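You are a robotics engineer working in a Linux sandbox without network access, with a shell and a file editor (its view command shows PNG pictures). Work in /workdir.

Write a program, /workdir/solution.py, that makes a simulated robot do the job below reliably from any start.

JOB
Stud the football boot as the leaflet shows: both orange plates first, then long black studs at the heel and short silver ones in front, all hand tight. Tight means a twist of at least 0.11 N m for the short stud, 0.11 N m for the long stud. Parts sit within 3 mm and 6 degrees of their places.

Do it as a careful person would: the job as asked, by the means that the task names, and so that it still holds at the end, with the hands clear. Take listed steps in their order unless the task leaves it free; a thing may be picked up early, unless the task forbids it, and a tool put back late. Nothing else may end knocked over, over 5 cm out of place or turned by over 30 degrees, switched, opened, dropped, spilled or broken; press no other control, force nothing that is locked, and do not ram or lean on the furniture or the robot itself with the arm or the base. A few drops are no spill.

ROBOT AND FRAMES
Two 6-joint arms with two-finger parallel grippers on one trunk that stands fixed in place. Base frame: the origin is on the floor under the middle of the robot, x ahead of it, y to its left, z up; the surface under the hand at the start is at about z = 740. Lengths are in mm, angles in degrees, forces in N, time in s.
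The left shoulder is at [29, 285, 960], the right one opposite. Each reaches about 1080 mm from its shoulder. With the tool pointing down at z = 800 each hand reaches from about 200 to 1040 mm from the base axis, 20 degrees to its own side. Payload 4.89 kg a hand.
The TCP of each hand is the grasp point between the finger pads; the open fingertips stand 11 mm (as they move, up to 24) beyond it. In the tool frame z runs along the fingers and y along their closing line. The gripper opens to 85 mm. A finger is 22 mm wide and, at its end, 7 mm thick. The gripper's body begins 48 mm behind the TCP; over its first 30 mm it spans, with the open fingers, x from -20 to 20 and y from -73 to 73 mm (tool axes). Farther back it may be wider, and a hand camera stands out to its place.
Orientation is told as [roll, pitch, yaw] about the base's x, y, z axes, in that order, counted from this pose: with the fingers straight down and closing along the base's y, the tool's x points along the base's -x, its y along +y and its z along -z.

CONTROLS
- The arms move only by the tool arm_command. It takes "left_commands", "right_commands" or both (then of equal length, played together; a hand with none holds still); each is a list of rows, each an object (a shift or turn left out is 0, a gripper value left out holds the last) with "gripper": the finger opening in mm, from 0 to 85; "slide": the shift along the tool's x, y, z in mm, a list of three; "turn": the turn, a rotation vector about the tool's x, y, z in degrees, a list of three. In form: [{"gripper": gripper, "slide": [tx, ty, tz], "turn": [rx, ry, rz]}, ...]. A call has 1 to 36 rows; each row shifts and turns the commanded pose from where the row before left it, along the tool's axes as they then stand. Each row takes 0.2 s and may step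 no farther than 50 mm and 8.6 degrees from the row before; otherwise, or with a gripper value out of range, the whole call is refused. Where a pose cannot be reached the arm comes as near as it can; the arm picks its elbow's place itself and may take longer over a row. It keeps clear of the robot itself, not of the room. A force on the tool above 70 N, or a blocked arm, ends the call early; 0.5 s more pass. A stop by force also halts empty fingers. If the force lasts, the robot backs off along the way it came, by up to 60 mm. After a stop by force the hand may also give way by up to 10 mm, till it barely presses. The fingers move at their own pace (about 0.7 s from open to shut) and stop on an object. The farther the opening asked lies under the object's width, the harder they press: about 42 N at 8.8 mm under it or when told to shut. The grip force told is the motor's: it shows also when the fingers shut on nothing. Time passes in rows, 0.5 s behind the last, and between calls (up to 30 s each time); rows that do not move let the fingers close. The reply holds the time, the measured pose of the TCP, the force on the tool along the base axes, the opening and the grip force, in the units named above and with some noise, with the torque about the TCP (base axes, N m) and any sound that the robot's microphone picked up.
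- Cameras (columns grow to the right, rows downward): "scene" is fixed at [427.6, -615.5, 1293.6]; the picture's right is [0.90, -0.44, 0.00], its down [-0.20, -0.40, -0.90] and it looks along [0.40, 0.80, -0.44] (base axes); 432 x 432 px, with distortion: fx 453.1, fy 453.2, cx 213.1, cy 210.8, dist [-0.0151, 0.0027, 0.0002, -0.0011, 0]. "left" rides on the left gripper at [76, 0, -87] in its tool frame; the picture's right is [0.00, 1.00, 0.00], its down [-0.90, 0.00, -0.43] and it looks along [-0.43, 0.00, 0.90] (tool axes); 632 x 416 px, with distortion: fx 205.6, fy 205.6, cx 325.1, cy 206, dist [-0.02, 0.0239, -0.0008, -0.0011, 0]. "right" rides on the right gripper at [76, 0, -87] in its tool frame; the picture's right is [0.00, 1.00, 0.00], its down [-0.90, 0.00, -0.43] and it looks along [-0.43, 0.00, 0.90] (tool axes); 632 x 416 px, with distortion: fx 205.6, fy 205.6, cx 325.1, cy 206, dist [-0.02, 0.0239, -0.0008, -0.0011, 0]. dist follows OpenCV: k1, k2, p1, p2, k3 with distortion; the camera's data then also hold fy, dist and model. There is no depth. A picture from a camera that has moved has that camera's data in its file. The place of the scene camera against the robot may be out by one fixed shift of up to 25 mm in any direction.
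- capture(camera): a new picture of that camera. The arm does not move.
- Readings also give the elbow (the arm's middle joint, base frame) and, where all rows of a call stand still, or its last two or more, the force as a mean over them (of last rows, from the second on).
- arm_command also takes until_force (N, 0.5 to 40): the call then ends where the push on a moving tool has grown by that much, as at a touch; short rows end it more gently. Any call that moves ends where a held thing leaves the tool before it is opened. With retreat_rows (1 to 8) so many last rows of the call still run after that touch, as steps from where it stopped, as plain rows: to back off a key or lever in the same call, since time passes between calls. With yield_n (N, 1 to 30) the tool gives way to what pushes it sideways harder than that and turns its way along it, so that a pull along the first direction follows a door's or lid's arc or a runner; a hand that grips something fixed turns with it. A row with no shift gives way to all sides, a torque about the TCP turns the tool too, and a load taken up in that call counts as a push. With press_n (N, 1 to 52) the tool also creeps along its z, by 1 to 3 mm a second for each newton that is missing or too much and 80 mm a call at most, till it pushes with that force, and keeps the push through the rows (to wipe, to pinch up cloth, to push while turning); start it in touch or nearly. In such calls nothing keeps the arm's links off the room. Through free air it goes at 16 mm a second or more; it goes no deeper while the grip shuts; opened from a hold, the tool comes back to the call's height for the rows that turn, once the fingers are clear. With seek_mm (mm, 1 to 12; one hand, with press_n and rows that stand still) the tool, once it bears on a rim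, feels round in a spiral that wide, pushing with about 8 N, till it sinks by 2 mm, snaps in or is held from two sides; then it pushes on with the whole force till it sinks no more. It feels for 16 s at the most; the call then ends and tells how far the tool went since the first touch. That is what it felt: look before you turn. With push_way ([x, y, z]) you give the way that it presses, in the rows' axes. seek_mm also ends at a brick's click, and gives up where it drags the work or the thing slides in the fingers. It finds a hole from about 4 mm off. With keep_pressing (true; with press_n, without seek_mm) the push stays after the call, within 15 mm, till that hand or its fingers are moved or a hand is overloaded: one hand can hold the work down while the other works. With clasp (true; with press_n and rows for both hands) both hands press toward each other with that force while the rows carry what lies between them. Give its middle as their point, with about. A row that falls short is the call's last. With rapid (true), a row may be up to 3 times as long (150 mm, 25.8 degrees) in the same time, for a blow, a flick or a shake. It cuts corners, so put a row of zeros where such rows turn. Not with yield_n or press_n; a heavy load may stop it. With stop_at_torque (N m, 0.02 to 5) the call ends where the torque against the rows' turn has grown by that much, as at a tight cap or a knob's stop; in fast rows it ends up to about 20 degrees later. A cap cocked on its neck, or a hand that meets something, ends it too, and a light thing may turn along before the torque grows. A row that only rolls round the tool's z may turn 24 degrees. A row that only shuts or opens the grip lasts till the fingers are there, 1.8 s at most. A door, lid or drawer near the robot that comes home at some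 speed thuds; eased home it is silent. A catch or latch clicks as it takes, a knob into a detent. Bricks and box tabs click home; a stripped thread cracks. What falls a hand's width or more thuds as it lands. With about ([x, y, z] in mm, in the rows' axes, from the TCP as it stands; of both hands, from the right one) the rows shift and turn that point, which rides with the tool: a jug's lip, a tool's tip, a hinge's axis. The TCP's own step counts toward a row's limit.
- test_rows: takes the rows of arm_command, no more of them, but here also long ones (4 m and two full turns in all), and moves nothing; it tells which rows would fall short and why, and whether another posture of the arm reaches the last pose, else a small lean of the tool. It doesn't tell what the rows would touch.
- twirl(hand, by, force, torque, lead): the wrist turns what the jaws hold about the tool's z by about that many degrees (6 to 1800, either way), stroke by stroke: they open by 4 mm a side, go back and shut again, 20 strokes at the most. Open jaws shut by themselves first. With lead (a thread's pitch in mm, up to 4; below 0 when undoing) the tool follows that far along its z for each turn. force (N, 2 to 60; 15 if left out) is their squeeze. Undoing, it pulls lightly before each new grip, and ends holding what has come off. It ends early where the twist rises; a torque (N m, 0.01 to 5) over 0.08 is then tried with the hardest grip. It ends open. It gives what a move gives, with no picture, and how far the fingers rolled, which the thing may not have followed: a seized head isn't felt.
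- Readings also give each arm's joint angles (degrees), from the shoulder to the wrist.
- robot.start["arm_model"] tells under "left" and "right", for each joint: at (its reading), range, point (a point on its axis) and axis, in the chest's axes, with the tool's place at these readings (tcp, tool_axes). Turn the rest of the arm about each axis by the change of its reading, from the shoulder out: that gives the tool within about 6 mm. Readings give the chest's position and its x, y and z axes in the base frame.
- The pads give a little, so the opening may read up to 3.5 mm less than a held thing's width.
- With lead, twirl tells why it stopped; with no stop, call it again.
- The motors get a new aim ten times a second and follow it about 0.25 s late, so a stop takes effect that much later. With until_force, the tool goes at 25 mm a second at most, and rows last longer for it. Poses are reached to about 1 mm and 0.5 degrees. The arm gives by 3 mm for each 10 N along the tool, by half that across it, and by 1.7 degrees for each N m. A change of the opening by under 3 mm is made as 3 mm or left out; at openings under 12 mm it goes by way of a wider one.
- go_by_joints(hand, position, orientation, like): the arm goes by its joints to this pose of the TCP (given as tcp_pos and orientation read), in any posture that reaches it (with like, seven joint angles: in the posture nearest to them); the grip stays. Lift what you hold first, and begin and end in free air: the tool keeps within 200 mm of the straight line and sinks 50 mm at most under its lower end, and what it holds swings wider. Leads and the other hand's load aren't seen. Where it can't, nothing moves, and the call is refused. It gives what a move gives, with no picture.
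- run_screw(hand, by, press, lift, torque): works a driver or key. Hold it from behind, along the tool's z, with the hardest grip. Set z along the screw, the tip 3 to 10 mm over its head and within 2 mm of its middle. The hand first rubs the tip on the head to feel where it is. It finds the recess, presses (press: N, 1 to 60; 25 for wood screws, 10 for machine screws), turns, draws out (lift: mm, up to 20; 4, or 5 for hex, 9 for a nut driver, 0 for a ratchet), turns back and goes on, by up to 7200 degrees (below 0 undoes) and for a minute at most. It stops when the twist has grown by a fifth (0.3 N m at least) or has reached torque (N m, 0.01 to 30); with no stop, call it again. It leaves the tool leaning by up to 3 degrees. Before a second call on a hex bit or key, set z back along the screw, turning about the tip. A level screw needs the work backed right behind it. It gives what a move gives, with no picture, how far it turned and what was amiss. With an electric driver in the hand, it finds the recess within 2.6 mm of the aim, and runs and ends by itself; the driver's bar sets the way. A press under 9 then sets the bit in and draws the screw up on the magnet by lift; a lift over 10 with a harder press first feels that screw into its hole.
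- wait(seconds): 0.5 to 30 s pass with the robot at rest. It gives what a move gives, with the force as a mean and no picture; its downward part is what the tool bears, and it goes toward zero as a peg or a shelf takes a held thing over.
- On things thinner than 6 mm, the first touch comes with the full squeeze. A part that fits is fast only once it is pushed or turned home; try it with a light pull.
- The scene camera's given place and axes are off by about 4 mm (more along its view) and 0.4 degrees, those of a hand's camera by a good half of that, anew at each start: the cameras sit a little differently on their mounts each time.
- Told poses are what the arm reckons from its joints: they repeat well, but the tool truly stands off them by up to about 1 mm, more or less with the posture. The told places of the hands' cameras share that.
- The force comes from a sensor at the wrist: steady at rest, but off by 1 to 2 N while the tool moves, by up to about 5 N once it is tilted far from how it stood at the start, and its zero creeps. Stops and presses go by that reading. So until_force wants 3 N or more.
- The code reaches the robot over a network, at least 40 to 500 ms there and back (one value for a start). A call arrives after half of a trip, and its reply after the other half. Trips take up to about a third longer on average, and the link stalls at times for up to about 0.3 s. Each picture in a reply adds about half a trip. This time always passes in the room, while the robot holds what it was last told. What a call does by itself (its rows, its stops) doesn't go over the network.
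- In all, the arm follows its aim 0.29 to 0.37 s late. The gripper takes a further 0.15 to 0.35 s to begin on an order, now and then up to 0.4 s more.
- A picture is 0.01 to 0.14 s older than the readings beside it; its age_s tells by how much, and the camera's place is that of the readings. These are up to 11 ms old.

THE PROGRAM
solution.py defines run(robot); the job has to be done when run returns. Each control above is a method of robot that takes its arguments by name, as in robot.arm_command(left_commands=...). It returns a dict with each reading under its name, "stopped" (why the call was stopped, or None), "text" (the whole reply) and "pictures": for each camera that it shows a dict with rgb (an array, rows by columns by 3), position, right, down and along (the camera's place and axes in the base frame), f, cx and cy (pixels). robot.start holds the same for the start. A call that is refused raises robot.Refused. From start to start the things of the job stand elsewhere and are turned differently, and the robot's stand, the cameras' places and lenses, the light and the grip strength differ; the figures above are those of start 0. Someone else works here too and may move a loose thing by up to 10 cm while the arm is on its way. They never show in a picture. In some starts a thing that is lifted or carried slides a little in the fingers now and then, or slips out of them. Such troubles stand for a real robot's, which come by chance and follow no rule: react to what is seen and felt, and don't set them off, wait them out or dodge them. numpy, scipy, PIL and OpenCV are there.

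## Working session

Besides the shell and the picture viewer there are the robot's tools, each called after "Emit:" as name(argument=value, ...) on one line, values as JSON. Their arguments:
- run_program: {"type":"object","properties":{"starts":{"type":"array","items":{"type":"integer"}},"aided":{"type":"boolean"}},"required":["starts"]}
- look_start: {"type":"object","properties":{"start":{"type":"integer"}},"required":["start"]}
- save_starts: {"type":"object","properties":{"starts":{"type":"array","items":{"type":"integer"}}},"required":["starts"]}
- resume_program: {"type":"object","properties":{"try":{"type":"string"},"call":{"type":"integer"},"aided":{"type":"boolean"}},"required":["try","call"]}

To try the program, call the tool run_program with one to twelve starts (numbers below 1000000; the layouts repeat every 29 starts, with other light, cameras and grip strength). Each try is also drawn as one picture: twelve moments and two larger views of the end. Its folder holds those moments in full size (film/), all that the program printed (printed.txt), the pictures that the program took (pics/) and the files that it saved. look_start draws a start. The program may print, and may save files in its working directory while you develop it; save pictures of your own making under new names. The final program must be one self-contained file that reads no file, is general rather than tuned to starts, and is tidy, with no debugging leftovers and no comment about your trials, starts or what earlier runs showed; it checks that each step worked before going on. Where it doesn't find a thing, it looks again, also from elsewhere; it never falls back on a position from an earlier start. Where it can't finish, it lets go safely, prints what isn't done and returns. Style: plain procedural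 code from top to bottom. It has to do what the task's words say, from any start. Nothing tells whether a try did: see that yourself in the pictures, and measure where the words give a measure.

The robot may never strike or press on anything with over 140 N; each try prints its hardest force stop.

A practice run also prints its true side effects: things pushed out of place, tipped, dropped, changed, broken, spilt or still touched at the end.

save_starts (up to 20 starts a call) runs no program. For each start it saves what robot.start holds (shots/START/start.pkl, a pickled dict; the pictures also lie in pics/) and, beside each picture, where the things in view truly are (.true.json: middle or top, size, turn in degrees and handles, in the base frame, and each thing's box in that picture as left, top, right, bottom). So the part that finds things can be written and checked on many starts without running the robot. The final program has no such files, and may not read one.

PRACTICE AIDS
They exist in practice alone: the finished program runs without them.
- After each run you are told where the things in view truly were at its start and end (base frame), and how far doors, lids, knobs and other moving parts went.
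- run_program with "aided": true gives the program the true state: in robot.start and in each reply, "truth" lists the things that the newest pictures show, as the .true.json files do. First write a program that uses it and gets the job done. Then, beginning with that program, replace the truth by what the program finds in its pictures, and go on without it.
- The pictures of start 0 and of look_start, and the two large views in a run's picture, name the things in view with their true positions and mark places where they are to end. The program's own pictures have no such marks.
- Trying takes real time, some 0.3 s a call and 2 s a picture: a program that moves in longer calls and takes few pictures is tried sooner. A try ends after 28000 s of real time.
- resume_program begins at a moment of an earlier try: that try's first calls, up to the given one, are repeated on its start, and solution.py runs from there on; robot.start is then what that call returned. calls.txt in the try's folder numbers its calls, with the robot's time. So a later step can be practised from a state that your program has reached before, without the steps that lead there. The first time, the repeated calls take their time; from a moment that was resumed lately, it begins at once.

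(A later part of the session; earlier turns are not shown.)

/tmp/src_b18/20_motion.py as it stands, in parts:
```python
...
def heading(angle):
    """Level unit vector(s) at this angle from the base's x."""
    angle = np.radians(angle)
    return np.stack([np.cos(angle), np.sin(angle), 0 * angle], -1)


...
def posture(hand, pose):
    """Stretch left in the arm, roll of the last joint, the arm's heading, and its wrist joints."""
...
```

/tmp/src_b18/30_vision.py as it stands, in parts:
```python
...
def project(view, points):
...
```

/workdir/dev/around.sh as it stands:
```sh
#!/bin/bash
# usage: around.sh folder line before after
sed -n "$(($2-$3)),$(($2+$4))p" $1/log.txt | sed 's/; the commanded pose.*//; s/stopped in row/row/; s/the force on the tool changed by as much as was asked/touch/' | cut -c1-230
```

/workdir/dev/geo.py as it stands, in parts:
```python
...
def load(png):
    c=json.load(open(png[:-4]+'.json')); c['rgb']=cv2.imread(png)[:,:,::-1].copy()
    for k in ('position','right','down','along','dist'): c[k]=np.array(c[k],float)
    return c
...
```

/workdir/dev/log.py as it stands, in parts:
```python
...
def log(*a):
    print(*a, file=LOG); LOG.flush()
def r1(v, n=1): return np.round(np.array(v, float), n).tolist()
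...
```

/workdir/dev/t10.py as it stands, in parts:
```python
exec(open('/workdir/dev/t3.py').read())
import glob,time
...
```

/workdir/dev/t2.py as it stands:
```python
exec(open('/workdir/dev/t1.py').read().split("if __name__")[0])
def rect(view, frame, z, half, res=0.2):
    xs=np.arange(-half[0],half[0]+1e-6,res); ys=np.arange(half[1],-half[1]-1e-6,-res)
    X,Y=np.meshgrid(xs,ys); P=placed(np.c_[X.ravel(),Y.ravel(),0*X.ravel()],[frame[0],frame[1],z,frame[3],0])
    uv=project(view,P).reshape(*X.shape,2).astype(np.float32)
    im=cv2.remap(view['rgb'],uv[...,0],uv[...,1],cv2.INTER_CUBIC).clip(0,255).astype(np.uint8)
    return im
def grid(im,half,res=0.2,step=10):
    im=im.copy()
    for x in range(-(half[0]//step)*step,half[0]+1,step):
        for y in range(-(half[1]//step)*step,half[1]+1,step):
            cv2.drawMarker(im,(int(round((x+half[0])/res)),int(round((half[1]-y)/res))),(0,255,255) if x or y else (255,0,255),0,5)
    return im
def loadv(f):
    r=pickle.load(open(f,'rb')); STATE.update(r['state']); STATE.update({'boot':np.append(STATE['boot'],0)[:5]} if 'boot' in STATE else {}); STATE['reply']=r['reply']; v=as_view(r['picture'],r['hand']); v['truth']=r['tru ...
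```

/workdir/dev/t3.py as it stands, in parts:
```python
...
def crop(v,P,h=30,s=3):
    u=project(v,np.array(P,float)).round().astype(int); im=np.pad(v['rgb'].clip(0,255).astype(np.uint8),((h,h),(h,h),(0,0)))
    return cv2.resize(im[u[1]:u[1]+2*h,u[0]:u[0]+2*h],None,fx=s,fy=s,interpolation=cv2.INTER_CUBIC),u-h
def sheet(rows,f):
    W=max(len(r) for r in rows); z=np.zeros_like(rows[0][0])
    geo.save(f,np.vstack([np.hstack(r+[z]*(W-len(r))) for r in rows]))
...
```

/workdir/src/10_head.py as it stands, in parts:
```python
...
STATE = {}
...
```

View /workdir/v/a.png

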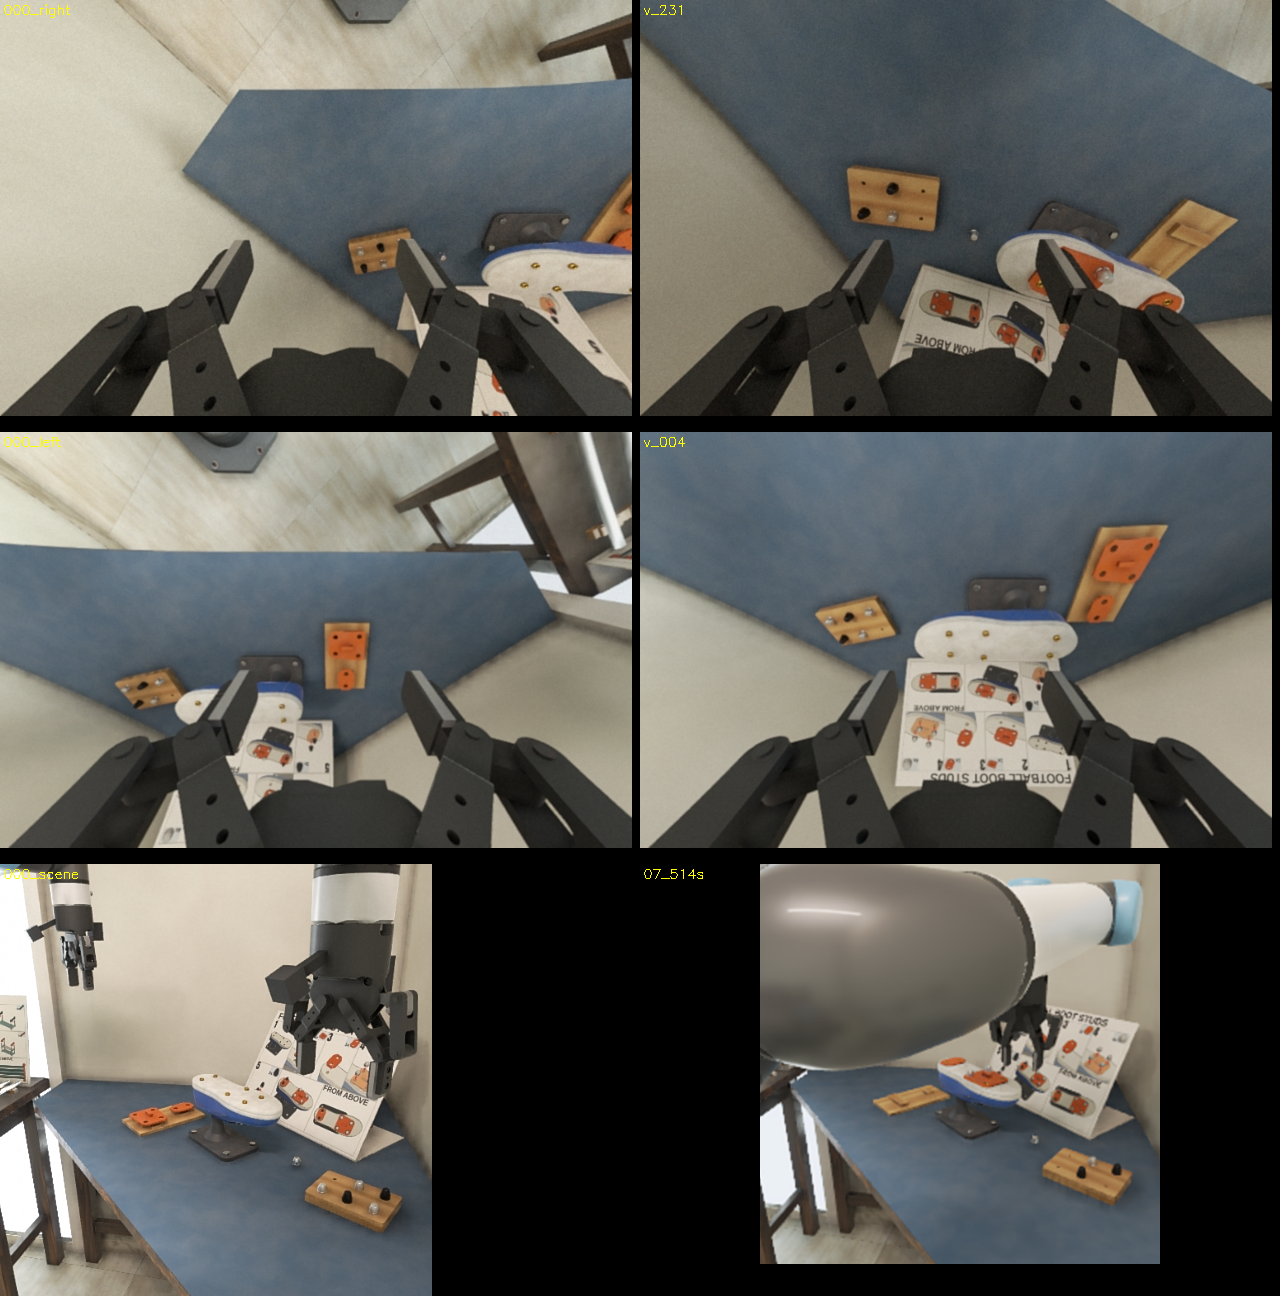

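```bash
cd /workdir; ls shots | tr '\n' ' '; cat dev/t3.py | head -60; ls shots/0 shots/0/pics
```

```text
0 1 10 11 12 13 14 15 16 17 18 19 2 20 21 22 23 24 25 26 27 28 3 4 5 6 7 8 9 exec(open('/workdir/dev/t2.py').read())
import re,ast
def stud_sets(run):
    out=[];cur=None
    for l in open(run+'/log.txt'):
        if l.startswith("{'name'"): cur=(ast.literal_eval(l[:l.rindex('}')+1]),[]); out.append(cur)
        m=re.match(r'#(\d+) capture',l)
        if m and cur: cur[1].append(loadv(run+'/v_%03d.pkl'%int(m[1])))
    return [o for o in out if o[1]]
def crop(v,P,h=30,s=3):
    u=project(v,np.array(P,float)).round().astype(int); im=np.pad(v['rgb'].clip(0,255).astype(np.uint8),((h,h),(h,h),(0,0)))
    return cv2.resize(im[u[1]:u[1]+2*h,u[0]:u[0]+2*h],None,fx=s,fy=s,interpolation=cv2.INTER_CUBIC),u-h
def sheet(rows,f):
    W=max(len(r) for r in rows); z=np.zeros_like(rows[0][0])
    geo.save(f,np.vstack([np.hstack(r+[z]*(W-len(r))) for r in rows]))
def draw(v,kind,pose,P,h=30,s=3,gam=0.7):
    im,c=crop(v,P,h,s); im=(255*(im/255)**gam).astype(np.uint8)
    ax=upright(np.array([pose[3]]),np.array([pose[4]])); mid=pose[:3]+STUD_LENGTH[kind]/2*ax[0]
    pts,_,w=stud_edges(kind,ax,unit(v['position']-mid))
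    for p in (project(v,mid+pts[0])[w[0]>0.05]-c+.5)*s-.5:
        x,y=p.round().astype(int)
        if 0<=x<im.shape[1] and 0<=y<im.shape[0]: im[y,x]=(0,255,0)
    return im
shots/0:
pics
start.pkl

shots/0/pics:
000_left.json
000_left.png
000_left.true.json
000_right.json
000_right.png
000_right.true.json
000_scene.json
000_scene.png
000_scene.true.json
```

```bash
cd /workdir; cat dev/t2.py | head -30; cat > dev/tops.py <<'EOF'
exec(open('/workdir/dev/t3.py').read())
ims=[]
for i in range(29):
    st=pickle.load(open('/workdir/shots/%d/start.pkl'%i,'rb'))
    step=8
    ys,xs=np.meshgrid(np.arange(1000,-1000,-step),np.arange(1500,200,-step))
    P=np.stack([xs,ys,740+0*xs],-1).astype(float)
    acc=np.zeros(P.shape); w=np.zeros(P.shape[:2])
    for cam in ('scene','left','right'):
        p=st['pictures'][cam]
        v={'rgb':p['rgb'].astype(np.float32),'position':np.array(p['position']),'axes':np.array([p['right'],p['down'],p['along']]),'focal':np.array([p['f'],p.get('fy',p['f'])]),'centre':np.array([p['cx'],p['cy']]),'dist':np.array(p.get('dist',np.zeros(5)),float)}
        px=project(v,P).astype(np.float32)
        im=cv2.remap(v['rgb'],px[...,0],px[...,1],cv2.INTER_LINEAR)
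        ok=(im.max(2)>50)*((P-v['position'])@v['axes'][2]>10)*({'scene':0.01,'left':1+100*(ys>0),'right':1+100*(ys<0)}[cam])
        acc+=im*ok[...,None]; w+=ok
    im=(acc/np.maximum(w,1e-6)[...,None]).astype(np.uint8).copy()
    for x in (500,1000): im[(1500-x)//step,::3]=(255,0,0)
    for y in (-500,0,500): im[::3,(1000-y)//step]=(255,0,0)
    cv2.putText(im,str(i),(2,14),0,.5,(255,255,0)); ims.append(im)
sheet([ims[i:i+5] for i in range(0,29,5)],'v/a.png')
EOF
python3 dev/tops.py
```

```text
exec(open('/workdir/dev/t1.py').read().split("if __name__")[0])
def rect(view, frame, z, half, res=0.2):
    xs=np.arange(-half[0],half[0]+1e-6,res); ys=np.arange(half[1],-half[1]-1e-6,-res)
    X,Y=np.meshgrid(xs,ys); P=placed(np.c_[X.ravel(),Y.ravel(),0*X.ravel()],[frame[0],frame[1],z,frame[3],0])
    uv=project(view,P).reshape(*X.shape,2).astype(np.float32)
    im=cv2.remap(view['rgb'],uv[...,0],uv[...,1],cv2.INTER_CUBIC).clip(0,255).astype(np.uint8)
    return im
def grid(im,half,res=0.2,step=10):
    im=im.copy()
    for x in range(-(half[0]//step)*step,half[0]+1,step):
        for y in range(-(half[1]//step)*step,half[1]+1,step):
            cv2.drawMarker(im,(int(round((x+half[0])/res)),int(round((half[1]-y)/res))),(0,255,255) if x or y else (255,0,255),0,5)
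    return im
def loadv(f):
    r=pickle.load(open(f,'rb')); STATE.update(r['state']); STATE.update({'boot':np.append(STATE['boot'],0)[:5]} if 'boot' in STATE else {}); STATE['reply']=r['reply']; v=as_view(r['picture'],r['hand']); v['truth']=r['truth']; return v
```

View /workdir/v/a.png

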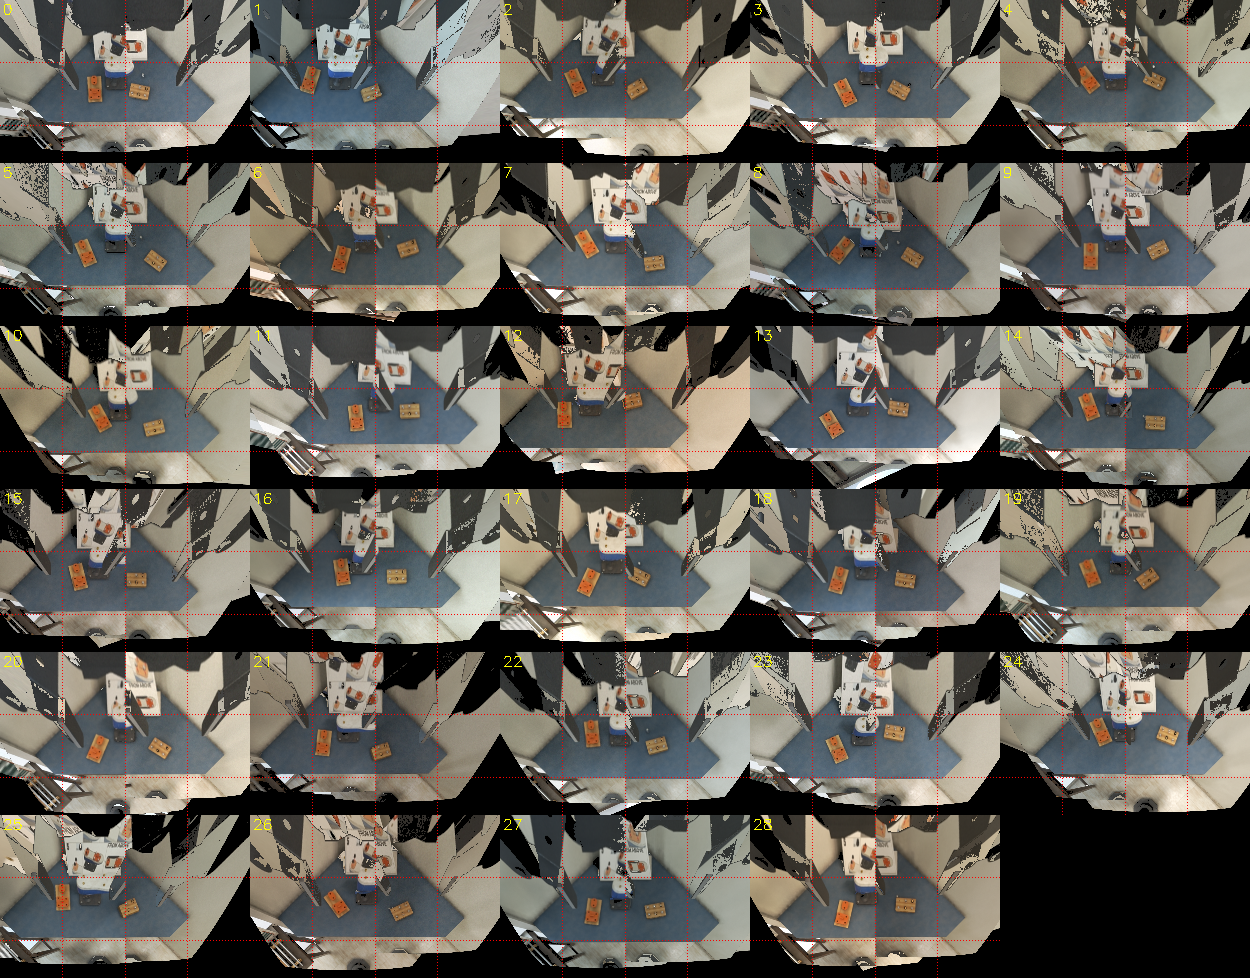

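```bash
cd /workdir; cat > dev/walls.py <<'EOF'
exec(open('/workdir/dev/t3.py').read())
ims=[]
for f in sys.argv[1:]:
    v=loadv(f)
    im=rect(v,STATE['boot'],740,(700,450),2.2)
    im=grid(im,(700,450),2.2,100)
    for s in (1,-1):
        pts=np.array([[-57+s*d,470-d] for d in (0,700)])
        px=np.c_[(pts[:,0]+700)/2.2,(450-pts[:,1])/2.2].round().astype(int)
        cv2.line(im,tuple(map(int,px[0])),tuple(map(int,px[1])),(255,0,0),1)
    cv2.putText(im,f[-22:]+str(r1(STATE['boot'])),(2,14),0,.5,(255,255,0)); ims.append(im)
sheet([ims[i:i+2] for i in range(0,len(ims),2)],'v/a.png')
EOF
for s in 99 101 106 109; do grep -n "capture" runs/023_start$s/log.txt | sed -n '10p' ; grep -B1 "   spots" runs/023_start$s/log.txt | head -1; done
```

```text
35:#33 capture left
#78 capture right
35:#33 capture left
#131 capture right
35:#33 capture left
#84 capture right
35:#33 capture left
#79 capture right
```

```bash
cd /workdir; python3 dev/walls.py runs/023_start99/v_078.pkl runs/023_start99/v_033.pkl runs/023_start106/v_084.pkl runs/023_start106/v_033.pkl runs/023_start109/v_079.pkl runs/023_start109/v_033.pkl
```

```text
(no output)
```

View /workdir/v/a.png

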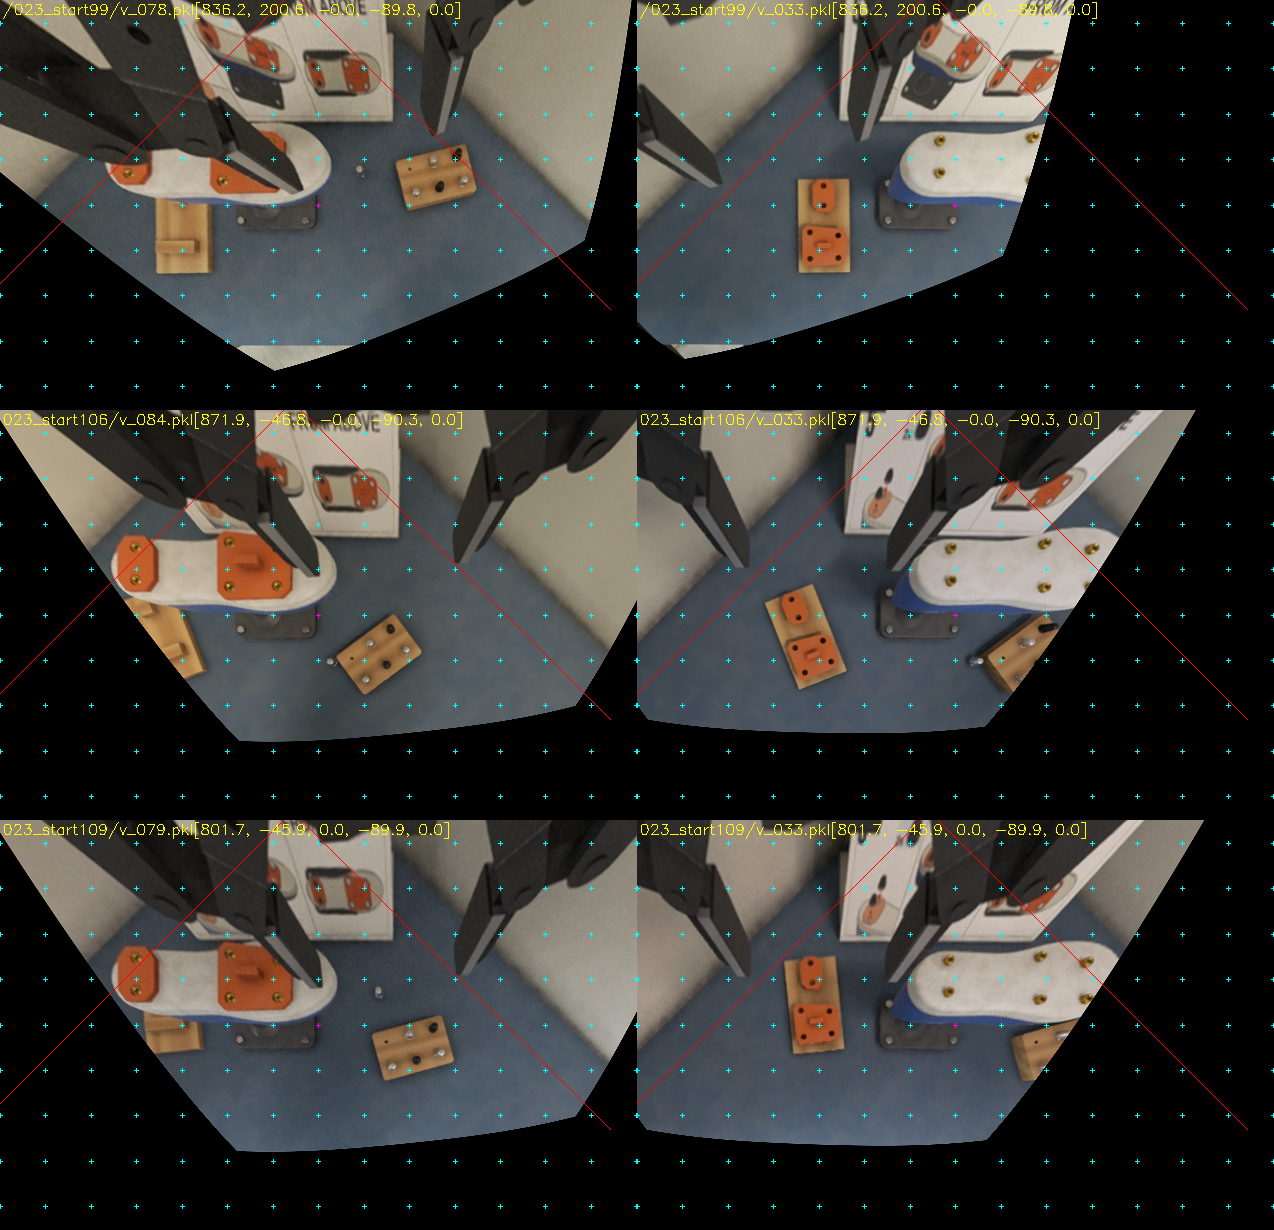

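```bash
cd /workdir; cat > dev/t10.py <<'EOF'
exec(open('/workdir/dev/t3.py').read())
v=loadv('runs/023_start99/v_231.pkl')
def loc(p):
    d=p-STATE['boot'][:3]; return d@heading(STATE['boot'][3]), d@heading(STATE['boot'][3]+90)
for l in open('runs/023_start99/log.txt'):
    if 'blocked' in l and l[0]=='#':
        a=re.findall(r'\[[^\[\]]*\]',l); p=ast.literal_eval(a[0]); o=ast.literal_eval(a[1])
        pose=np.array(p+[o[2],-o[1]]); J=posture('right',pose)
        x,y=loc(J['joints'])
        print(l[:5],r1(pose),r1((556-x-y)/2**.5),r1(J['slack']),r1(J['joints'][2]))
EOF
python3 dev/t10.py
```

```text
#234  [910.9, -71.1, 893.6, -89.7, -15.3] [103.5, 161.2, 51.9] 12.5 [835.9, -284.1, 1122.5]
#243  [911.6, -69.5, 886.6, -89.5, -15.0] [104.9, 162.3, 52.8] 12.1 [837.3, -281.5, 1116.0]
#251  [911.3, -70.7, 894.2, -89.6, -15.0] [104.3, 161.9, 52.5] 11.3 [836.7, -282.6, 1123.5]
#344  [911.2, -71.5, 888.9, -89.8, -15.1] [103.7, 161.4, 52.0] 13.1 [836.2, -283.7, 1118.0]
#353  [901.6, -61.9, 892.5, -89.6, -15.2] [116.8, 173.5, 63.2] 18.3 [828.6, -275.4, 1121.3]
#361  [908.9, -71.7, 901.1, -89.8, -15.1] [105.2, 162.8, 53.5] 12.8 [833.9, -283.9, 1130.2]
#369  [909.7, -69.9, 889.3, -89.6, -15.1] [105.7, 163.2, 53.7] 13.7 [835.2, -282.3, 1118.5]
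#377  [911.8, -71.1, 895.7, -89.9, -15.1] [103.6, 161.3, 51.9] 11.2 [836.7, -283.3, 1124.8]
#385  [912.7, -69.3, 887.8, -89.8, -15.0] [104.4, 161.9, 52.4] 11.1 [838.1, -281.3, 1117.0]
#393  [909.6, -72.2, 908.3, -89.6, -15.2] [103.9, 161.6, 52.4] 10.7 [834.7, -284.8, 1137.4]
#401  [907.5, -72.4, 911.3, -89.4, -15.4] [104.5, 162.3, 53.1] 12.2 [832.7, -285.7, 1140.2]
#409  [908.2, -73.2, 905.3, -90.1, -14.8] [105.7, 163.4, 54.0] 12.9 [832.9, -284.2, 1134.7]
#417  [911.9, -70.0, 885.0, -89.5, -15.1] [104.0, 161.6, 52.1] 12.4 [837.4, -282.3, 1114.2]
#418  [909.8, -73.2, 906.9, -90.1, -15.1] [103.7, 161.5, 52.3] 11.5 [834.2, -285.3, 1135.9]
#423  [894.4, -82.2, 976.6, -88.2, -14.6] [108.3, 166.6, 57.8] 7.4 [820.0, -291.8, 1207.3]
#427  [886.7, -85.4, 974.3, -83.5, -13.7] [111.1, 169.3, 60.4] 9.8 [817.1, -291.1, 1208.1]
#431  [886.9, -97.6, 970.7, -77.0, -12.8] [101.7, 160.7, 52.5] 6.7 [821.4, -297.9, 1208.3]
#435  [886.5, -97.5, 971.2, -77.4, -12.9] [102.0, 160.9, 52.8] 7.4 [820.7, -298.3, 1208.6]
#439  [886.3, -96.4, 970.1, -76.0, -13.1] [101.5, 160.4, 52.2] 6.2 [822.1, -297.7, 1207.8]
#443  [886.3, -98.1, 969.7, -76.9, -12.7] [102.1, 161.1, 52.9] 7.6 [820.8, -298.0, 1207.4]
#447  [887.3, -98.1, 970.9, -77.1, -12.7] [101.5, 160.5, 52.3] 6.5 [821.6, -298.0, 1208.5]
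#451  [886.5, -83.9, 973.3, -84.7, -14.3] [111.2, 169.4, 60.6] 11.8 [815.8, -292.1, 1206.0]
#455  [886.8, -86.0, 972.2, -84.2, -13.6] [111.4, 169.6, 60.7] 11.2 [816.4, -291.4, 1205.9]
#459  [886.5, -84.3, 974.3, -84.0, -14.0] [111.4, 169.6, 60.7] 10.5 [816.5, -291.3, 1207.6]
#463  [886.9, -85.1, 973.6, -84.2, -13.7] [111.6, 169.8, 60.8] 10.5 [816.6, -290.9, 1207.1]
#467  [886.4, -96.7, 970.6, -77.3, -13.1] [101.8, 160.8, 52.7] 7.4 [820.9, -298.2, 1207.8]
#471  [886.2, -83.8, 971.3, -84.0, -13.9] [112.3, 170.4, 61.4] 11.5 [816.3, -290.5, 1204.7]
#475  [888.5, -84.7, 973.0, -85.1, -13.8] [111.0, 169.2, 60.3] 10.2 [817.4, -291.0, 1206.0]
#479  [886.4, -96.8, 970.7, -76.3, -12.9] [102.0, 160.9, 52.6] 6.3 [821.8, -297.4, 1208.5]
#483  [887.9, -84.4, 972.9, -84.8, -13.9] [111.2, 169.3, 60.4] 10.5 [817.1, -291.1, 1206.0]
#487  [892.3, -84.1, 974.0, -87.6, -14.3] [108.9, 167.2, 58.5] 9.6 [818.4, -292.5, 1205.4]
#491  [884.6, -85.6, 972.6, -82.2, -13.7] [111.7, 169.8, 60.9] 10.9 [816.3, -291.2, 1207.0]
#495  [888.1, -84.3, 972.8, -84.8, -13.8] [111.4, 169.5, 60.6] 10.2 [817.3, -290.6, 1206.0]
#499  [886.3, -85.4, 972.4, -83.5, -13.8] [111.1, 169.3, 60.4] 10.9 [816.7, -291.5, 1206.1]
```

```bash
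cd /workdir; n=$(grep -n "TROUBLE" runs/023_start108/log.txt | head -1 | cut -d: -f1); dev/around.sh runs/023_start108 $n 14 26; grep -n "plate" runs/023_start103/log.txt | tail -4
```

```text
   plate forefoot [729.0, 417.7, 760.0, 259.9, 0.0] [727.9, 417.9, 760.2, 263.4, 3.0] 0.22
   seated? [-6.38, -9.38, 0.75, -0.5, 0.0] 0.01
#34 t66.6 l n12  [727.5, 417.6, 966.0] [0.0, 0.1, 83.7] F [1.5, 0.3, -0.4] T [-0.05, 0.23, -0.01] g 85.2 0.0 
#35 t68.1 l n1  [727.5, 417.6, 965.9] [0.0, 0.1, 83.7] F [1.6, 0.2, -0.4] T [-0.04, 0.24, -0.01] g 31.6 0.1 
#36 t70.2 l n7  [727.7, 417.8, 845.7] [-0.1, 0.1, 83.7] F [0.4, 0.0, -0.2] T [0.0, 0.06, 0.0] g 31.6 0.0 
#37 t72.3 l n3 {'until_force': 12.0} [728.1, 417.8, 821.6] [0.0, 0.1, 83.7] F [0.9, -0.6, -0.6] T [0.09, 0.14, 0.0] g 31.6 0.0 
#38 capture left
   plate forefoot [727.9, 417.8, 760.0, 263.6, 0.0] [728.7, 418.3, 759.4, 263.6, 0.5] 0.22
   refit forefoot [0.66, 0.19, 0.0, 0.12, 0.0] 0.22
#39 t74.2 l n3  [727.8, 417.6, 807.4] [0.0, 0.2, 83.7] F [1.1, 0.6, 0.2] T [-0.09, 0.16, 0.01] g 31.6 0.0 
#40 t76.5 l n8 {'until_force': 4.0} [728.1, 417.8, 791.4] [0.0, 0.2, 83.7] F [0.8, -0.1, 0.4] T [0.01, 0.13, 0.0] g 31.6 0.1 
#41 t78.0 l n1  [728.1, 417.8, 791.4] [0.0, 0.2, 83.7] F [0.9, -0.1, 0.4] T [0.02, 0.14, 0.01] g 10.0 41.9 
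#42 t79.3 l n3  [728.1, 417.8, 801.8] [0.0, 0.2, 83.7] F [0.7, -0.7, -1.4] T [0.1, 0.1, -0.01] g 10.0 42.1 
#43 t82.2 l n18  [744.3, 371.2, 965.9] [-0.1, 0.1, 84.7] F [1.6, 0.5, -0.5] T [-0.08, 0.23, -0.01] g 0.0 33.8 STOP row 11 (left hand): the held thing left the tool
TROUBLE The forefoot plate row 11 (left hand): the held thing left the tool
#44 t83.2 l n1  [744.8, 371.5, 966.0] [-0.1, 0.2, 84.7] F [1.4, 0.3, -0.2] T [-0.05, 0.19, 0.0] g 0.0 34.1 
#45 t84.1 l n1  [744.8, 371.4, 966.0] [-0.1, 0.2, 84.7] F [1.6, 0.2, -0.4] T [-0.04, 0.23, 0.0] g 0.0 34.0 
#46 t85.4 l n1  [744.8, 371.4, 966.0] [-0.1, 0.2, 84.7] F [1.5, 0.4, -0.3] T [-0.06, 0.22, -0.01] g 32.0 0.0 
#47 t88.5 l n12  [776.3, 439.8, 999.8] [0.0, -0.1, 12.3] F [0.4, -0.5, -0.6] T [0.08, 0.06, -0.03] g 32.0 0.1 
#48 t90.3 l n1  [776.3, 439.7, 999.8] [0.0, -0.1, 12.4] F [0.4, -0.4, -0.6] T [0.06, 0.05, -0.03] g 85.2 0.0 
#49 t91.4 l n2  [776.3, 439.7, 999.8] [0.0, -0.1, 12.4] F [0.5, -0.5, -0.6] T [0.07, 0.06, -0.03] g 85.2 0.0 
#50 capture left
   plate forefoot [780.9, 385.7, 760.0, 259.9, 0.0] [778.3, 385.5, 765.2, 260.7, 16.0] 0.25
   seated? [-9.38, -6.75, -0.75, -4.0, 0.0] 0.01
#51 t96.8 l n16  [779.1, 384.0, 964.5] [-0.2, 0.2, -96.3] F [0.6, 0.2, -0.6] T [-0.02, 0.09, 0.0] g 85.2 0.1 
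#52 t98.5 l n1  [779.1, 384.1, 964.6] [-0.2, 0.1, -96.2] F [0.7, 0.1, -0.6] T [-0.01, 0.1, 0.0] g 31.6 0.1 
#53 t100.7 l n7  [779.1, 384.3, 844.1] [-0.2, 0.1, -96.2] F [0.7, 0.3, 0.2] T [-0.03, 0.1, 0.0] g 31.6 0.0 
#54 t102.8 l n3 {'until_force': 12.0} [779.6, 384.4, 820.6] [-0.2, 0.1, -96.2] F [1.6, 0.2, 0.1] T [-0.03, 0.25, 0.0] g 31.6 0.1 
#55 capture left
   plate forefoot [779.8, 384.3, 760.0, 263.8, 0.0] [779.3, 386.1, 764.0, 265.3, -1.5] 0.16
   refit forefoot [-0.56, 1.78, 4.0, 1.5, -1.5] 0.16
#56 t104.6 l n2  [778.2, 386.2, 810.5] [-0.2, 0.1, -94.7] F [0.9, 0.2, -0.1] T [-0.04, 0.14, 0.0] g 31.6 0.1 
#57 t106.9 l n8 {'until_force': 4.0} [778.5, 386.3, 794.4] [-0.2, 0.1, -94.7] F [0.5, -0.3, -0.1] T [0.03, 0.07, 0.0] g 31.6 0.0 
#58 t108.5 l n1  [778.5, 386.3, 794.4] [-0.2, 0.1, -94.7] F [0.3, -0.4, 0.1] T [0.03, 0.05, 0.0] g 0.0 34.1 
TROUBLE The forefoot plate the fingers missed it
#59 t109.8 l n1  [778.5, 386.3, 794.4] [-0.2, 0.1, -94.7] F [0.5, -0.2, 0.2] T [0.0, 0.06, 0.0] g 8.0 0.0 
#60 t112.7 l n11  [779.4, 384.4, 965.1] [0.2, 0.0, -96.2] F [0.4, -0.4, -0.9] T [0.05, 0.07, -0.03] g 8.0 0.0 
#61 t116.7 l n16  [776.5, 439.7, 1000.2] [0.1, -0.3, 12.3] F [1.4, -1.1, -0.5] T [0.17, 0.19, -0.02] g 8.0 0.1 
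#62 t118.6 l n1  [776.5, 439.6, 1000.1] [0.1, -0.3, 12.3] F [1.4, -1.1, -0.6] T [0.15, 0.2, -0.02] g 84.8 0.0 
#63 t119.8 l n2  [776.5, 439.6, 1000.1] [0.1, -0.3, 12.3] F [1.3, -1.1, -0.5] T [0.15, 0.19, -0.02] g 84.8 0.0 
#64 capture left
122:   plate heel [890.7, 274.6, 760.0, 9.8, 0.0] [890.3, 274.8, 761.2, 8.3, -0.5] 0.22
125:TROUBLE The heel plate neither hand can get at it
129:   plate heel [890.7, 274.6, 760.0, 9.8, 0.0] [890.3, 274.8, 761.2, 8.1, -1.0] 0.22
132:TROUBLE The heel plate neither hand can get at it
```

```bash
cd /workdir; cat > dev/t11.py <<'EOF'
exec(open('/workdir/dev/t3.py').read())
rows=[]
for f,P in (('runs/023_start108/v_038.pkl',[729,417,765]),('runs/023_start108/v_050.pkl',[781,385,760]),('runs/023_start108/v_055.pkl',[781,385,760])):
    v=loadv(f); print([t for t in v['truth'] if 'forefoot' in t['name']])
    rows.append(crop(v,P,h=50 if '050' in f else 100,s=4 if '050' in f else 2)[0])
sheet([rows],'v/a.png')
EOF
python3 dev/t11.py
```

```text
[{'name': 'forefoot plate', 'centre': [729.0, 417.0, 768.0], 'size': [90.0, 83.0, 16.0], 'yaw': -96.0, 'tilt': 0, 'foot_top_z': [760.0, 776.0]}]
[{'name': 'forefoot plate', 'centre': [779.0, 385.0, 758.0], 'size': [90.0, 83.0, 16.0], 'yaw': -100.0, 'tilt': 174, 'foot_top_z': [746.0, 771.0]}]
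[{'name': 'forefoot plate', 'centre': [779.0, 385.0, 758.0], 'size': [90.0, 83.0, 16.0], 'yaw': -100.0, 'tilt': 174, 'foot_top_z': [746.0, 771.0]}]
```

View /workdir/v/a.png

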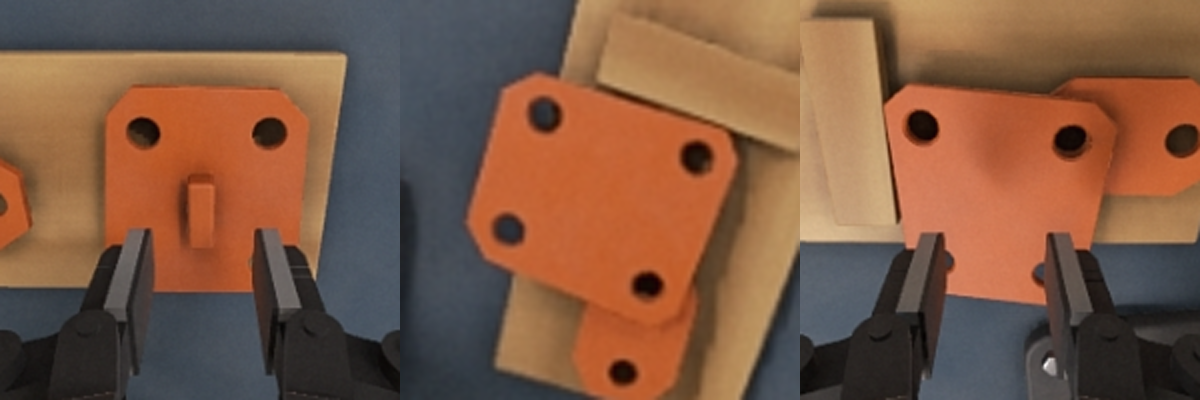

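```bash
cd /workdir; n=$(grep -n "TROUBLE" runs/023_start106/log.txt | head -1 | cut -d: -f1); dev/around.sh runs/023_start106 $n 22 12; echo; grep -n "TROUBLE" runs/023_start105/log.txt | cut -c1-120; n=$(grep -n "TROUBLE.*changed by" runs/023_start105/log.txt | head -1 | cut -d: -f1); dev/around.sh runs/023_start105 $n 14 32 | cut -c1-200
```

```text
#215 t462.8 r n18  [899.5, -25.2, 937.4] [0.1, -18.4, 87.8] F [-0.7, 0.0, -0.7] T [0.04, -0.04, -0.04] g 23.1 0.1 
#216 t464.0 r n2  [899.0, -26.1, 935.7] [-0.1, -17.8, 87.8] F [0.2, 0.1, -1.1] T [0.06, 0.06, 0.02] g 23.1 0.1 
#217 t465.9 r n5 {'until_force': 5.0} [899.1, -26.1, 925.8] [-0.1, -17.8, 87.8] F [0.3, 0.5, -1.1] T [0.0, 0.07, 0.01] g 23.1 0.1 
#218 t467.4 r n1  [898.5, -26.0, 925.7] [0.0, -17.8, 87.8] F [-1.9, 0.8, -0.6] T [-0.05, 0.15, 0.03] g 16.7 32.9 
#219 t471.4 r n16 {'stop_at_torque': 0.2} [892.5, -12.7, 925.8] [-0.2, -18.0, -37.5] F [-2.0, 1.2, 0.7] T [0.15, 0.09, 0.05] g 16.7 33.2 
#220 t473.3 r n1  [892.9, -12.8, 926.2] [-0.2, -18.1, -37.5] F [0.3, -0.5, 0.5] T [0.12, 0.03, 0.03] g 23.5 0.0 
   turned 719.0 False
#221 t477.8 r n18  [899.5, -26.2, 936.1] [-0.3, -18.0, 87.9] F [0.2, 0.7, -1.1] T [-0.03, 0.07, 0.01] g 23.5 0.1 
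#222 t479.1 r n2  [899.3, -26.1, 936.5] [-0.2, -18.0, 87.9] F [0.4, 0.7, -0.7] T [-0.06, 0.08, 0.0] g 23.5 0.1 
#223 t480.9 r n5 {'until_force': 5.0} [899.1, -26.5, 926.9] [-0.3, -18.0, 87.9] F [0.1, 0.3, -0.8] T [0.01, 0.05, 0.01] g 23.5 0.0 
#224 t482.4 r n1  [898.5, -26.3, 926.7] [-0.1, -18.0, 87.8] F [-2.3, 0.0, -0.7] T [-0.03, 0.13, 0.05] g 16.3 32.7 
#225 t486.4 r n16 {'stop_at_torque': 0.2} [892.2, -12.8, 926.7] [0.0, -17.8, -37.1] F [-3.3, -0.7, 1.7] T [0.07, 0.01, 0.06] g 16.3 32.9 
#226 t487.9 r n1  [893.1, -13.4, 926.7] [0.0, -18.3, -37.2] F [-0.6, -0.1, 1.0] T [0.08, -0.05, 0.05] g 23.1 0.0 
   turned 843.8 False
#227 t492.4 r n18  [899.3, -25.6, 937.5] [-0.1, -18.1, 87.7] F [-0.4, 0.5, -0.8] T [-0.03, -0.02, -0.03] g 23.1 0.2 
#228 t493.7 r n2  [898.2, -25.8, 936.3] [0.0, -18.1, 87.6] F [0.1, 0.0, -0.7] T [0.05, 0.04, 0.01] g 23.1 0.1 
#229 t495.6 r n5 {'until_force': 5.0} [898.0, -26.0, 926.1] [0.0, -18.1, 87.6] F [0.3, 0.7, -0.4] T [-0.05, 0.06, 0.01] g 23.1 0.1 
#230 t497.1 r n1  [898.3, -26.1, 926.1] [0.0, -18.1, 87.6] F [2.8, 0.8, -0.4] T [-0.01, 0.08, 0.0] g 16.7 32.6 
#231 t501.1 r n16 {'stop_at_torque': 0.2} [891.0, -11.7, 931.5] [0.0, -18.0, -37.6] F [-4.1, 0.0, 8.4] T [0.11, -0.01, 0.04] g 10.9 33.2 
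#232 t503.6 r n1  [889.6, -10.8, 933.9] [0.0, -18.1, -37.7] F [0.0, 0.2, 0.2] T [0.02, -0.02, 0.02] g 24.1 0.1 
   turned 969.1 False
#233 t508.1 r n18  [902.0, -27.9, 929.6] [0.1, -18.1, 87.9] F [-0.3, 0.8, -1.3] T [-0.02, -0.01, -0.02] g 24.1 0.1 
TROUBLE The short stud for socket 4 the hand was held up on its way back
#234 t509.6 r n3  [891.3, -27.6, 964.7] [0.1, -18.1, 87.9] F [0.0, 0.4, -0.9] T [0.01, 0.03, -0.01] g 24.1 0.0 
#235 t511.2 r n3  [891.3, -27.6, 964.6] [0.1, -18.1, 87.9] F [-0.1, 0.6, -0.8] T [-0.02, 0.01, -0.01] g 24.1 0.1 
#236 t512.4 r n2  [898.5, -26.0, 949.9] [0.1, -18.1, 87.9] F [-0.2, 0.7, 0.0] T [-0.08, -0.01, -0.01] g 24.1 0.0 
#237 t513.7 r n2  [898.1, -26.1, 935.2] [0.2, -18.1, 87.8] F [-0.1, 0.3, -0.8] T [0.02, 0.02, 0.0] g 24.1 0.1 
#238 t515.6 r n5 {'until_force': 5.0} [898.2, -26.2, 926.3] [0.1, -18.1, 87.9] F [-0.1, 0.1, -0.7] T [0.03, 0.02, 0.01] g 24.1 0.0 
#239 t517.2 r n1  [898.5, -26.2, 926.3] [0.1, -18.1, 87.8] F [2.0, 0.8, -0.2] T [-0.03, 0.03, -0.01] g 16.3 32.6 
#240 t521.8 r n16 {'stop_at_torque': 0.2} [889.5, -12.2, 933.8] [0.0, -18.1, -37.8] F [0.6, -0.4, 3.5] T [0.09, -0.03, 0.05] g 0.0 26.5 STOP row 16 (right hand): the held thing left the tool
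#241 t523.4 r n1  [889.9, -12.6, 933.4] [0.0, -18.1, -37.7] F [-0.5, 0.0, 0.5] T [0.05, -0.07, 0.04] g 24.1 0.0 
   turned 1094.4 True
#242 t528.9 r n23  [897.5, -16.0, 965.2] [0.4, -11.9, 56.7] F [-0.3, 0.8, -0.5] T [-0.08, -0.04, -0.01] g 24.1 0.2 
#243 t530.6 r n1  [897.5, -16.0, 965.2] [0.4, -11.9, 56.7] F [-0.1, 1.1, -0.7] T [-0.12, -0.03, -0.01] g 0.0 26.2 
#244 t531.9 r n2  [900.7, -14.3, 953.3] [0.4, -11.9, 56.7] F [0.3, 0.4, -0.1] T [-0.04, 0.05, 0.01] g 0.0 25.7 

326:TROUBLE The short stud for socket 4 stopped in row 3 (left hand): the held thing left the tool; the commanded pose i
336:TROUBLE The short stud for socket 4 stopped in row 4 (left hand): the held thing left the tool; the commanded pose i
346:TROUBLE The short stud for socket 4 stopped in row 3 (left hand): the held thing left the tool; the commanded pose i
356:TROUBLE The short stud for socket 4 stopped in row 3 (left hand): the held thing left the tool; the commanded pose i
413:TROUBLE The short stud for socket 5 stopped in row 12 (right hand): the held thing left the tool; the commanded pose
532:TROUBLE The short stud for socket 5 stopped in row 10 (right hand): the held thing left the tool; the commanded pose
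718:TROUBLE The short stud for socket 6 stopped in row 5 (left hand): the force on the tool changed by as much as was as
816:TROUBLE The short stud for socket 6 it is no longer where it was seen
960:TROUBLE The short stud for socket 6 stopped in row 24 (left hand): the held thing left the tool; the commanded pose 
   plan 163.9 False left [653.4, 51.4, 767.3, -84.0, 40.0] [655.0, 36.0, 751.8, -84.0, 114.0] [-1.9, -0.0, 21.8] 0.0
#596 t1385.0 l n33  [651.2, 69.6, 965.2] [0.2, -40.1, -84.0] F [-2.0, -1.2, 0.0] T [0.13, -0.21, 0.16] g 50.0 0.0 
#597 t1386.7 l n1  [651.3, 69.7, 965.2] [0.2, -40.1, -83.9] F [-2.0, -1.1, 0.1] T [0.13, -0.21, 0.16] g 32.1 0.1 
#598 t1389.2 l n8  [651.7, 69.5, 832.4] [0.0, -40.0, -83.9] F [-2.2, -0.7, 0.6] T [0.13, -0.24, 0.19] g 32.1 0.0 
#599 t1392.2 l n4 {'until_force': 12.0} [651.7, 69.6, 787.9] [0.1, -40.0, -83.9] F [-1.9, -1.4, 0.6] T [0.21, -0.19, 0.16] g 32.1 0.1 
#600 capture left
   refit short [-1.2, 5.8, 0.0, 0.0, 0.0] 23.4 False
#601 t1393.9 l n2  [651.0, 67.6, 778.9] [0.1, -40.0, -83.9] F [-2.4, -1.4, 0.4] T [0.18, -0.24, 0.22] g 32.1 0.1 
#602 t1396.6 l n9 {'until_force': 4.0} [652.1, 57.4, 766.7] [0.1, -40.0, -83.9] F [-2.2, -1.1, 0.0] T [0.11, -0.21, 0.18] g 32.1 0.0 
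#603 t1398.3 l n1  [652.1, 57.4, 769.4] [0.1, -40.3, -84.0] F [-3.0, -0.6, 6.0] T [-0.01, -0.17, 0.13] g 13.2 34.1 
#604 t1399.8 l n3  [652.1, 57.7, 774.6] [0.1, -40.0, -83.9] F [-2.0, -1.4, 0.1] T [0.16, -0.22, 0.15] g 12.7 34.1 
#605 t1405.2 l n22  [697.3, 42.0, 965.3] [-0.1, 32.1, -108.4] F [1.7, 1.0, 0.0] T [-0.1, 0.22, 0.04] g 12.7 33.5 
#606 t1407.7 l n8  [695.9, 44.4, 820.1] [-0.2, 32.0, -107.9] F [1.9, 1.0, -0.2] T [-0.1, 0.23, 0.06] g 12.7 33.9 
#607 t1411.0 l n5 {'until_force': 12.0} [699.8, 57.0, 776.1] [-0.1, 32.0, -107.8] F [2.4, 0.8, 1.0] T [-0.13, 0.27, 0.07] g 12.7 33.8 STOP row 5 (left hand): touch
TROUBLE The short stud for socket 6 row 5 (left hand): touch
#608 t1412.1 l n1  [699.6, 56.9, 776.1] [-0.2, 32.0, -107.9] F [2.2, 0.8, 0.7] T [-0.12, 0.29, 0.09] g 12.7 33.9 
#609 t1415.5 l n12  [695.6, 43.7, 965.5] [-0.2, 32.0, -107.9] F [2.4, 1.0, -0.5] T [-0.08, 0.31, 0.08] g 12.7 34.1 
#610 t1418.0 l n8  [695.2, 43.9, 820.2] [-0.2, 32.0, -107.9] F [2.1, 0.9, 0.1] T [-0.11, 0.29, 0.08] g 12.7 33.9 
#611 t1421.5 l n5 {'until_force': 12.0} [699.1, 56.7, 776.1] [-0.1, 32.1, -107.8] F [2.1, 1.3, 0.5] T [-0.11, 0.17, 0.03] g 12.7 34.0 STOP row 5 (left hand): touch
#612 t1422.6 l n1  [698.9, 56.5, 776.1] [-0.2, 32.0, -107.9] F [1.5, 1.1, 0.0] T [-0.1, 0.17, 0.03] g 12.7 33.7 
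#613 t1423.9 l n19 {'until_force': 4.0} [698.9, 56.4, 776.1] [-0.1, 32.1, -107.9] F [1.6, 1.3, 1.1] T [-0.11, 0.18, 0.03] g 12.7 34.6 STOP row 3 (left hand): touch
#614 t1425.4 l n1  [698.9, 56.4, 776.1] [-0.1, 32.0, -107.8] F [1.7, 1.0, 0.1] T [-0.14, 0.2, 0.03] g 32.4 0.1 
#615 t1428.6 l n11  [696.3, 43.4, 964.6] [0.1, 32.0, -107.9] F [1.6, 0.8, -0.5] T [-0.06, 0.19, 0.03] g 32.4 0.0 
#616 t1432.9 l n17  [500.3, 398.8, 1079.6] [-0.2, 0.0, 0.1] F [0.8, -0.3, -0.5] T [0.06, 0.09, -0.04] g 32.4 0.0 
#617 t1436.6 r n14  [645.7, 49.9, 997.6] [-0.4, -0.2, 28.6] F [0.7, -0.3, 0.7] T [0.03, 0.08, 0.01] g 84.8 0.1 
#618 t1437.9 r n2  [647.3, 49.1, 1000.7] [0.1, 0.1, 28.5] F [1.5, -0.3, 0.1] T [0.04, 0.19, 0.01] g 84.8 0.1 
#619 capture right
   spots [(35, 'l', [741.0, -234.0, 768.0]), (32, 'l', [786.0, -289.0, 768.0]), (32, 'l', [751.0, -156.0, 750.0]), (29, 'l', [796.0, -2.0, 750.0]), (27, 'l', [802.0, -164.0, 750.0])]
#620 t1441.3 r n6  [805.6, 28.1, 1000.2] [0.0, 0.2, 22.3] F [1.3, 0.3, 1.0] T [-0.05, 0.18, 0.0] g 84.8 0.0 
#621 t1442.6 r n2  [805.5, 28.2, 1000.4] [0.0, 0.2, 22.3] F [1.3, 0.0, 0.5] T [-0.01, 0.17, 0.01] g 84.8 0.0 
#622 capture right
   spots [(41, 's', [703.0, 67.0, 750.0]), (31, 'l', [742.0, -234.0, 768.0]), (29, 'l', [789.0, -289.0, 768.0]), (24, 'l', [765.0, -157.0, 750.0]), (24, 'l', [798.0, -163.0, 750.0])]
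#623 t1445.8 r n5  [702.9, 66.5, 965.5] [0.1, -0.1, 27.6] F [1.0, -0.7, -0.3] T [0.09, 0.13, 0.01] g 84.8 0.1 
#624 t1447.5 r n1  [703.0, 66.5, 965.5] [0.2, -0.1, 27.6] F [1.1, -0.6, -0.3] T [0.07, 0.15, 0.01] g 50.0 0.0 
#625 t1449.8 r n7  [703.3, 66.2, 859.6] [0.2, -0.1, 27.6] F [1.1, -0.7, 0.5] T [0.09, 0.15, 0.02] g 50.0 0.1 
#626 t1453.1 r n5 {'until_force': 12.0} [703.5, 66.5, 810.4] [0.2, -0.1, 27.6] F [1.1, -1.0, -0.4] T [0.14, 0.15, 0.02] g 50.0 0.1 
#627 capture right
#628 t1459.3 r n25  [703.3, 66.5, 965.8] [0.0, 0.0, 132.6] F [0.6, -0.1, -0.2] T [0.0, 0.08, 0.01] g 50.0 0.0 
#629 t1461.6 r n7  [703.3, 66.4, 859.2] [0.0, 0.0, 132.5] F [0.7, -0.2, 0.6] T [0.01, 0.08, 0.03] g 50.0 0.0 
#630 t1464.9 r n5 {'until_force': 12.0} [703.5, 66.7, 810.3] [0.0, 0.0, 132.5] F [1.2, -0.5, 0.6] T [0.06, 0.15, 0.01] g 50.0 0.1 
#631 capture right
   stud short [703.0, 66.6, 750.0] [704.7, 65.9, 756.5, 297.0, 149.0] [(149, 45.2), (27, 37.0), (0, 35.9), (180, 30.1), (98, 29.1), (114, 28.9), (27, 28.2), (149, 25.7), (114, 24.4), (0, 22.9), (98, 2
   plan 230.7 False right [700.5, 76.4, 770.0, 111.0, -32.0] [704.5, 65.9, 755.4, 111.0, -149.0] [1.8, -0.0, 18.3] 0.0
#632 t1471.5 r n16  [695.2, 90.3, 966.0] [-0.1, 32.0, 110.9] F [2.5, 0.2, -0.3] T [-0.08, 0.27, -0.18] g 50.0 0.1 
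#633 t1473.1 r n1  [695.2, 90.3, 965.8] [-0.1, 32.0, 111.0] F [2.5, 0.2, -0.4] T [-0.09, 0.27, -0.18] g 32.1 0.1 
#634 t1475.4 r n7  [695.3, 90.4, 843.2] [-0.1, 32.1, 111.0] F [2.4, 0.7, -0.8] T [-0.16, 0.25, -0.19] g 32.1 0.1 
#635 t1478.6 r n4 {'until_force': 12.0} [695.7, 90.5, 794.2] [-0.1, 32.1, 111.0] F [2.7, 0.5, -0.5] T [-0.11, 0.28, -0.19] g 32.1 0.0 
```

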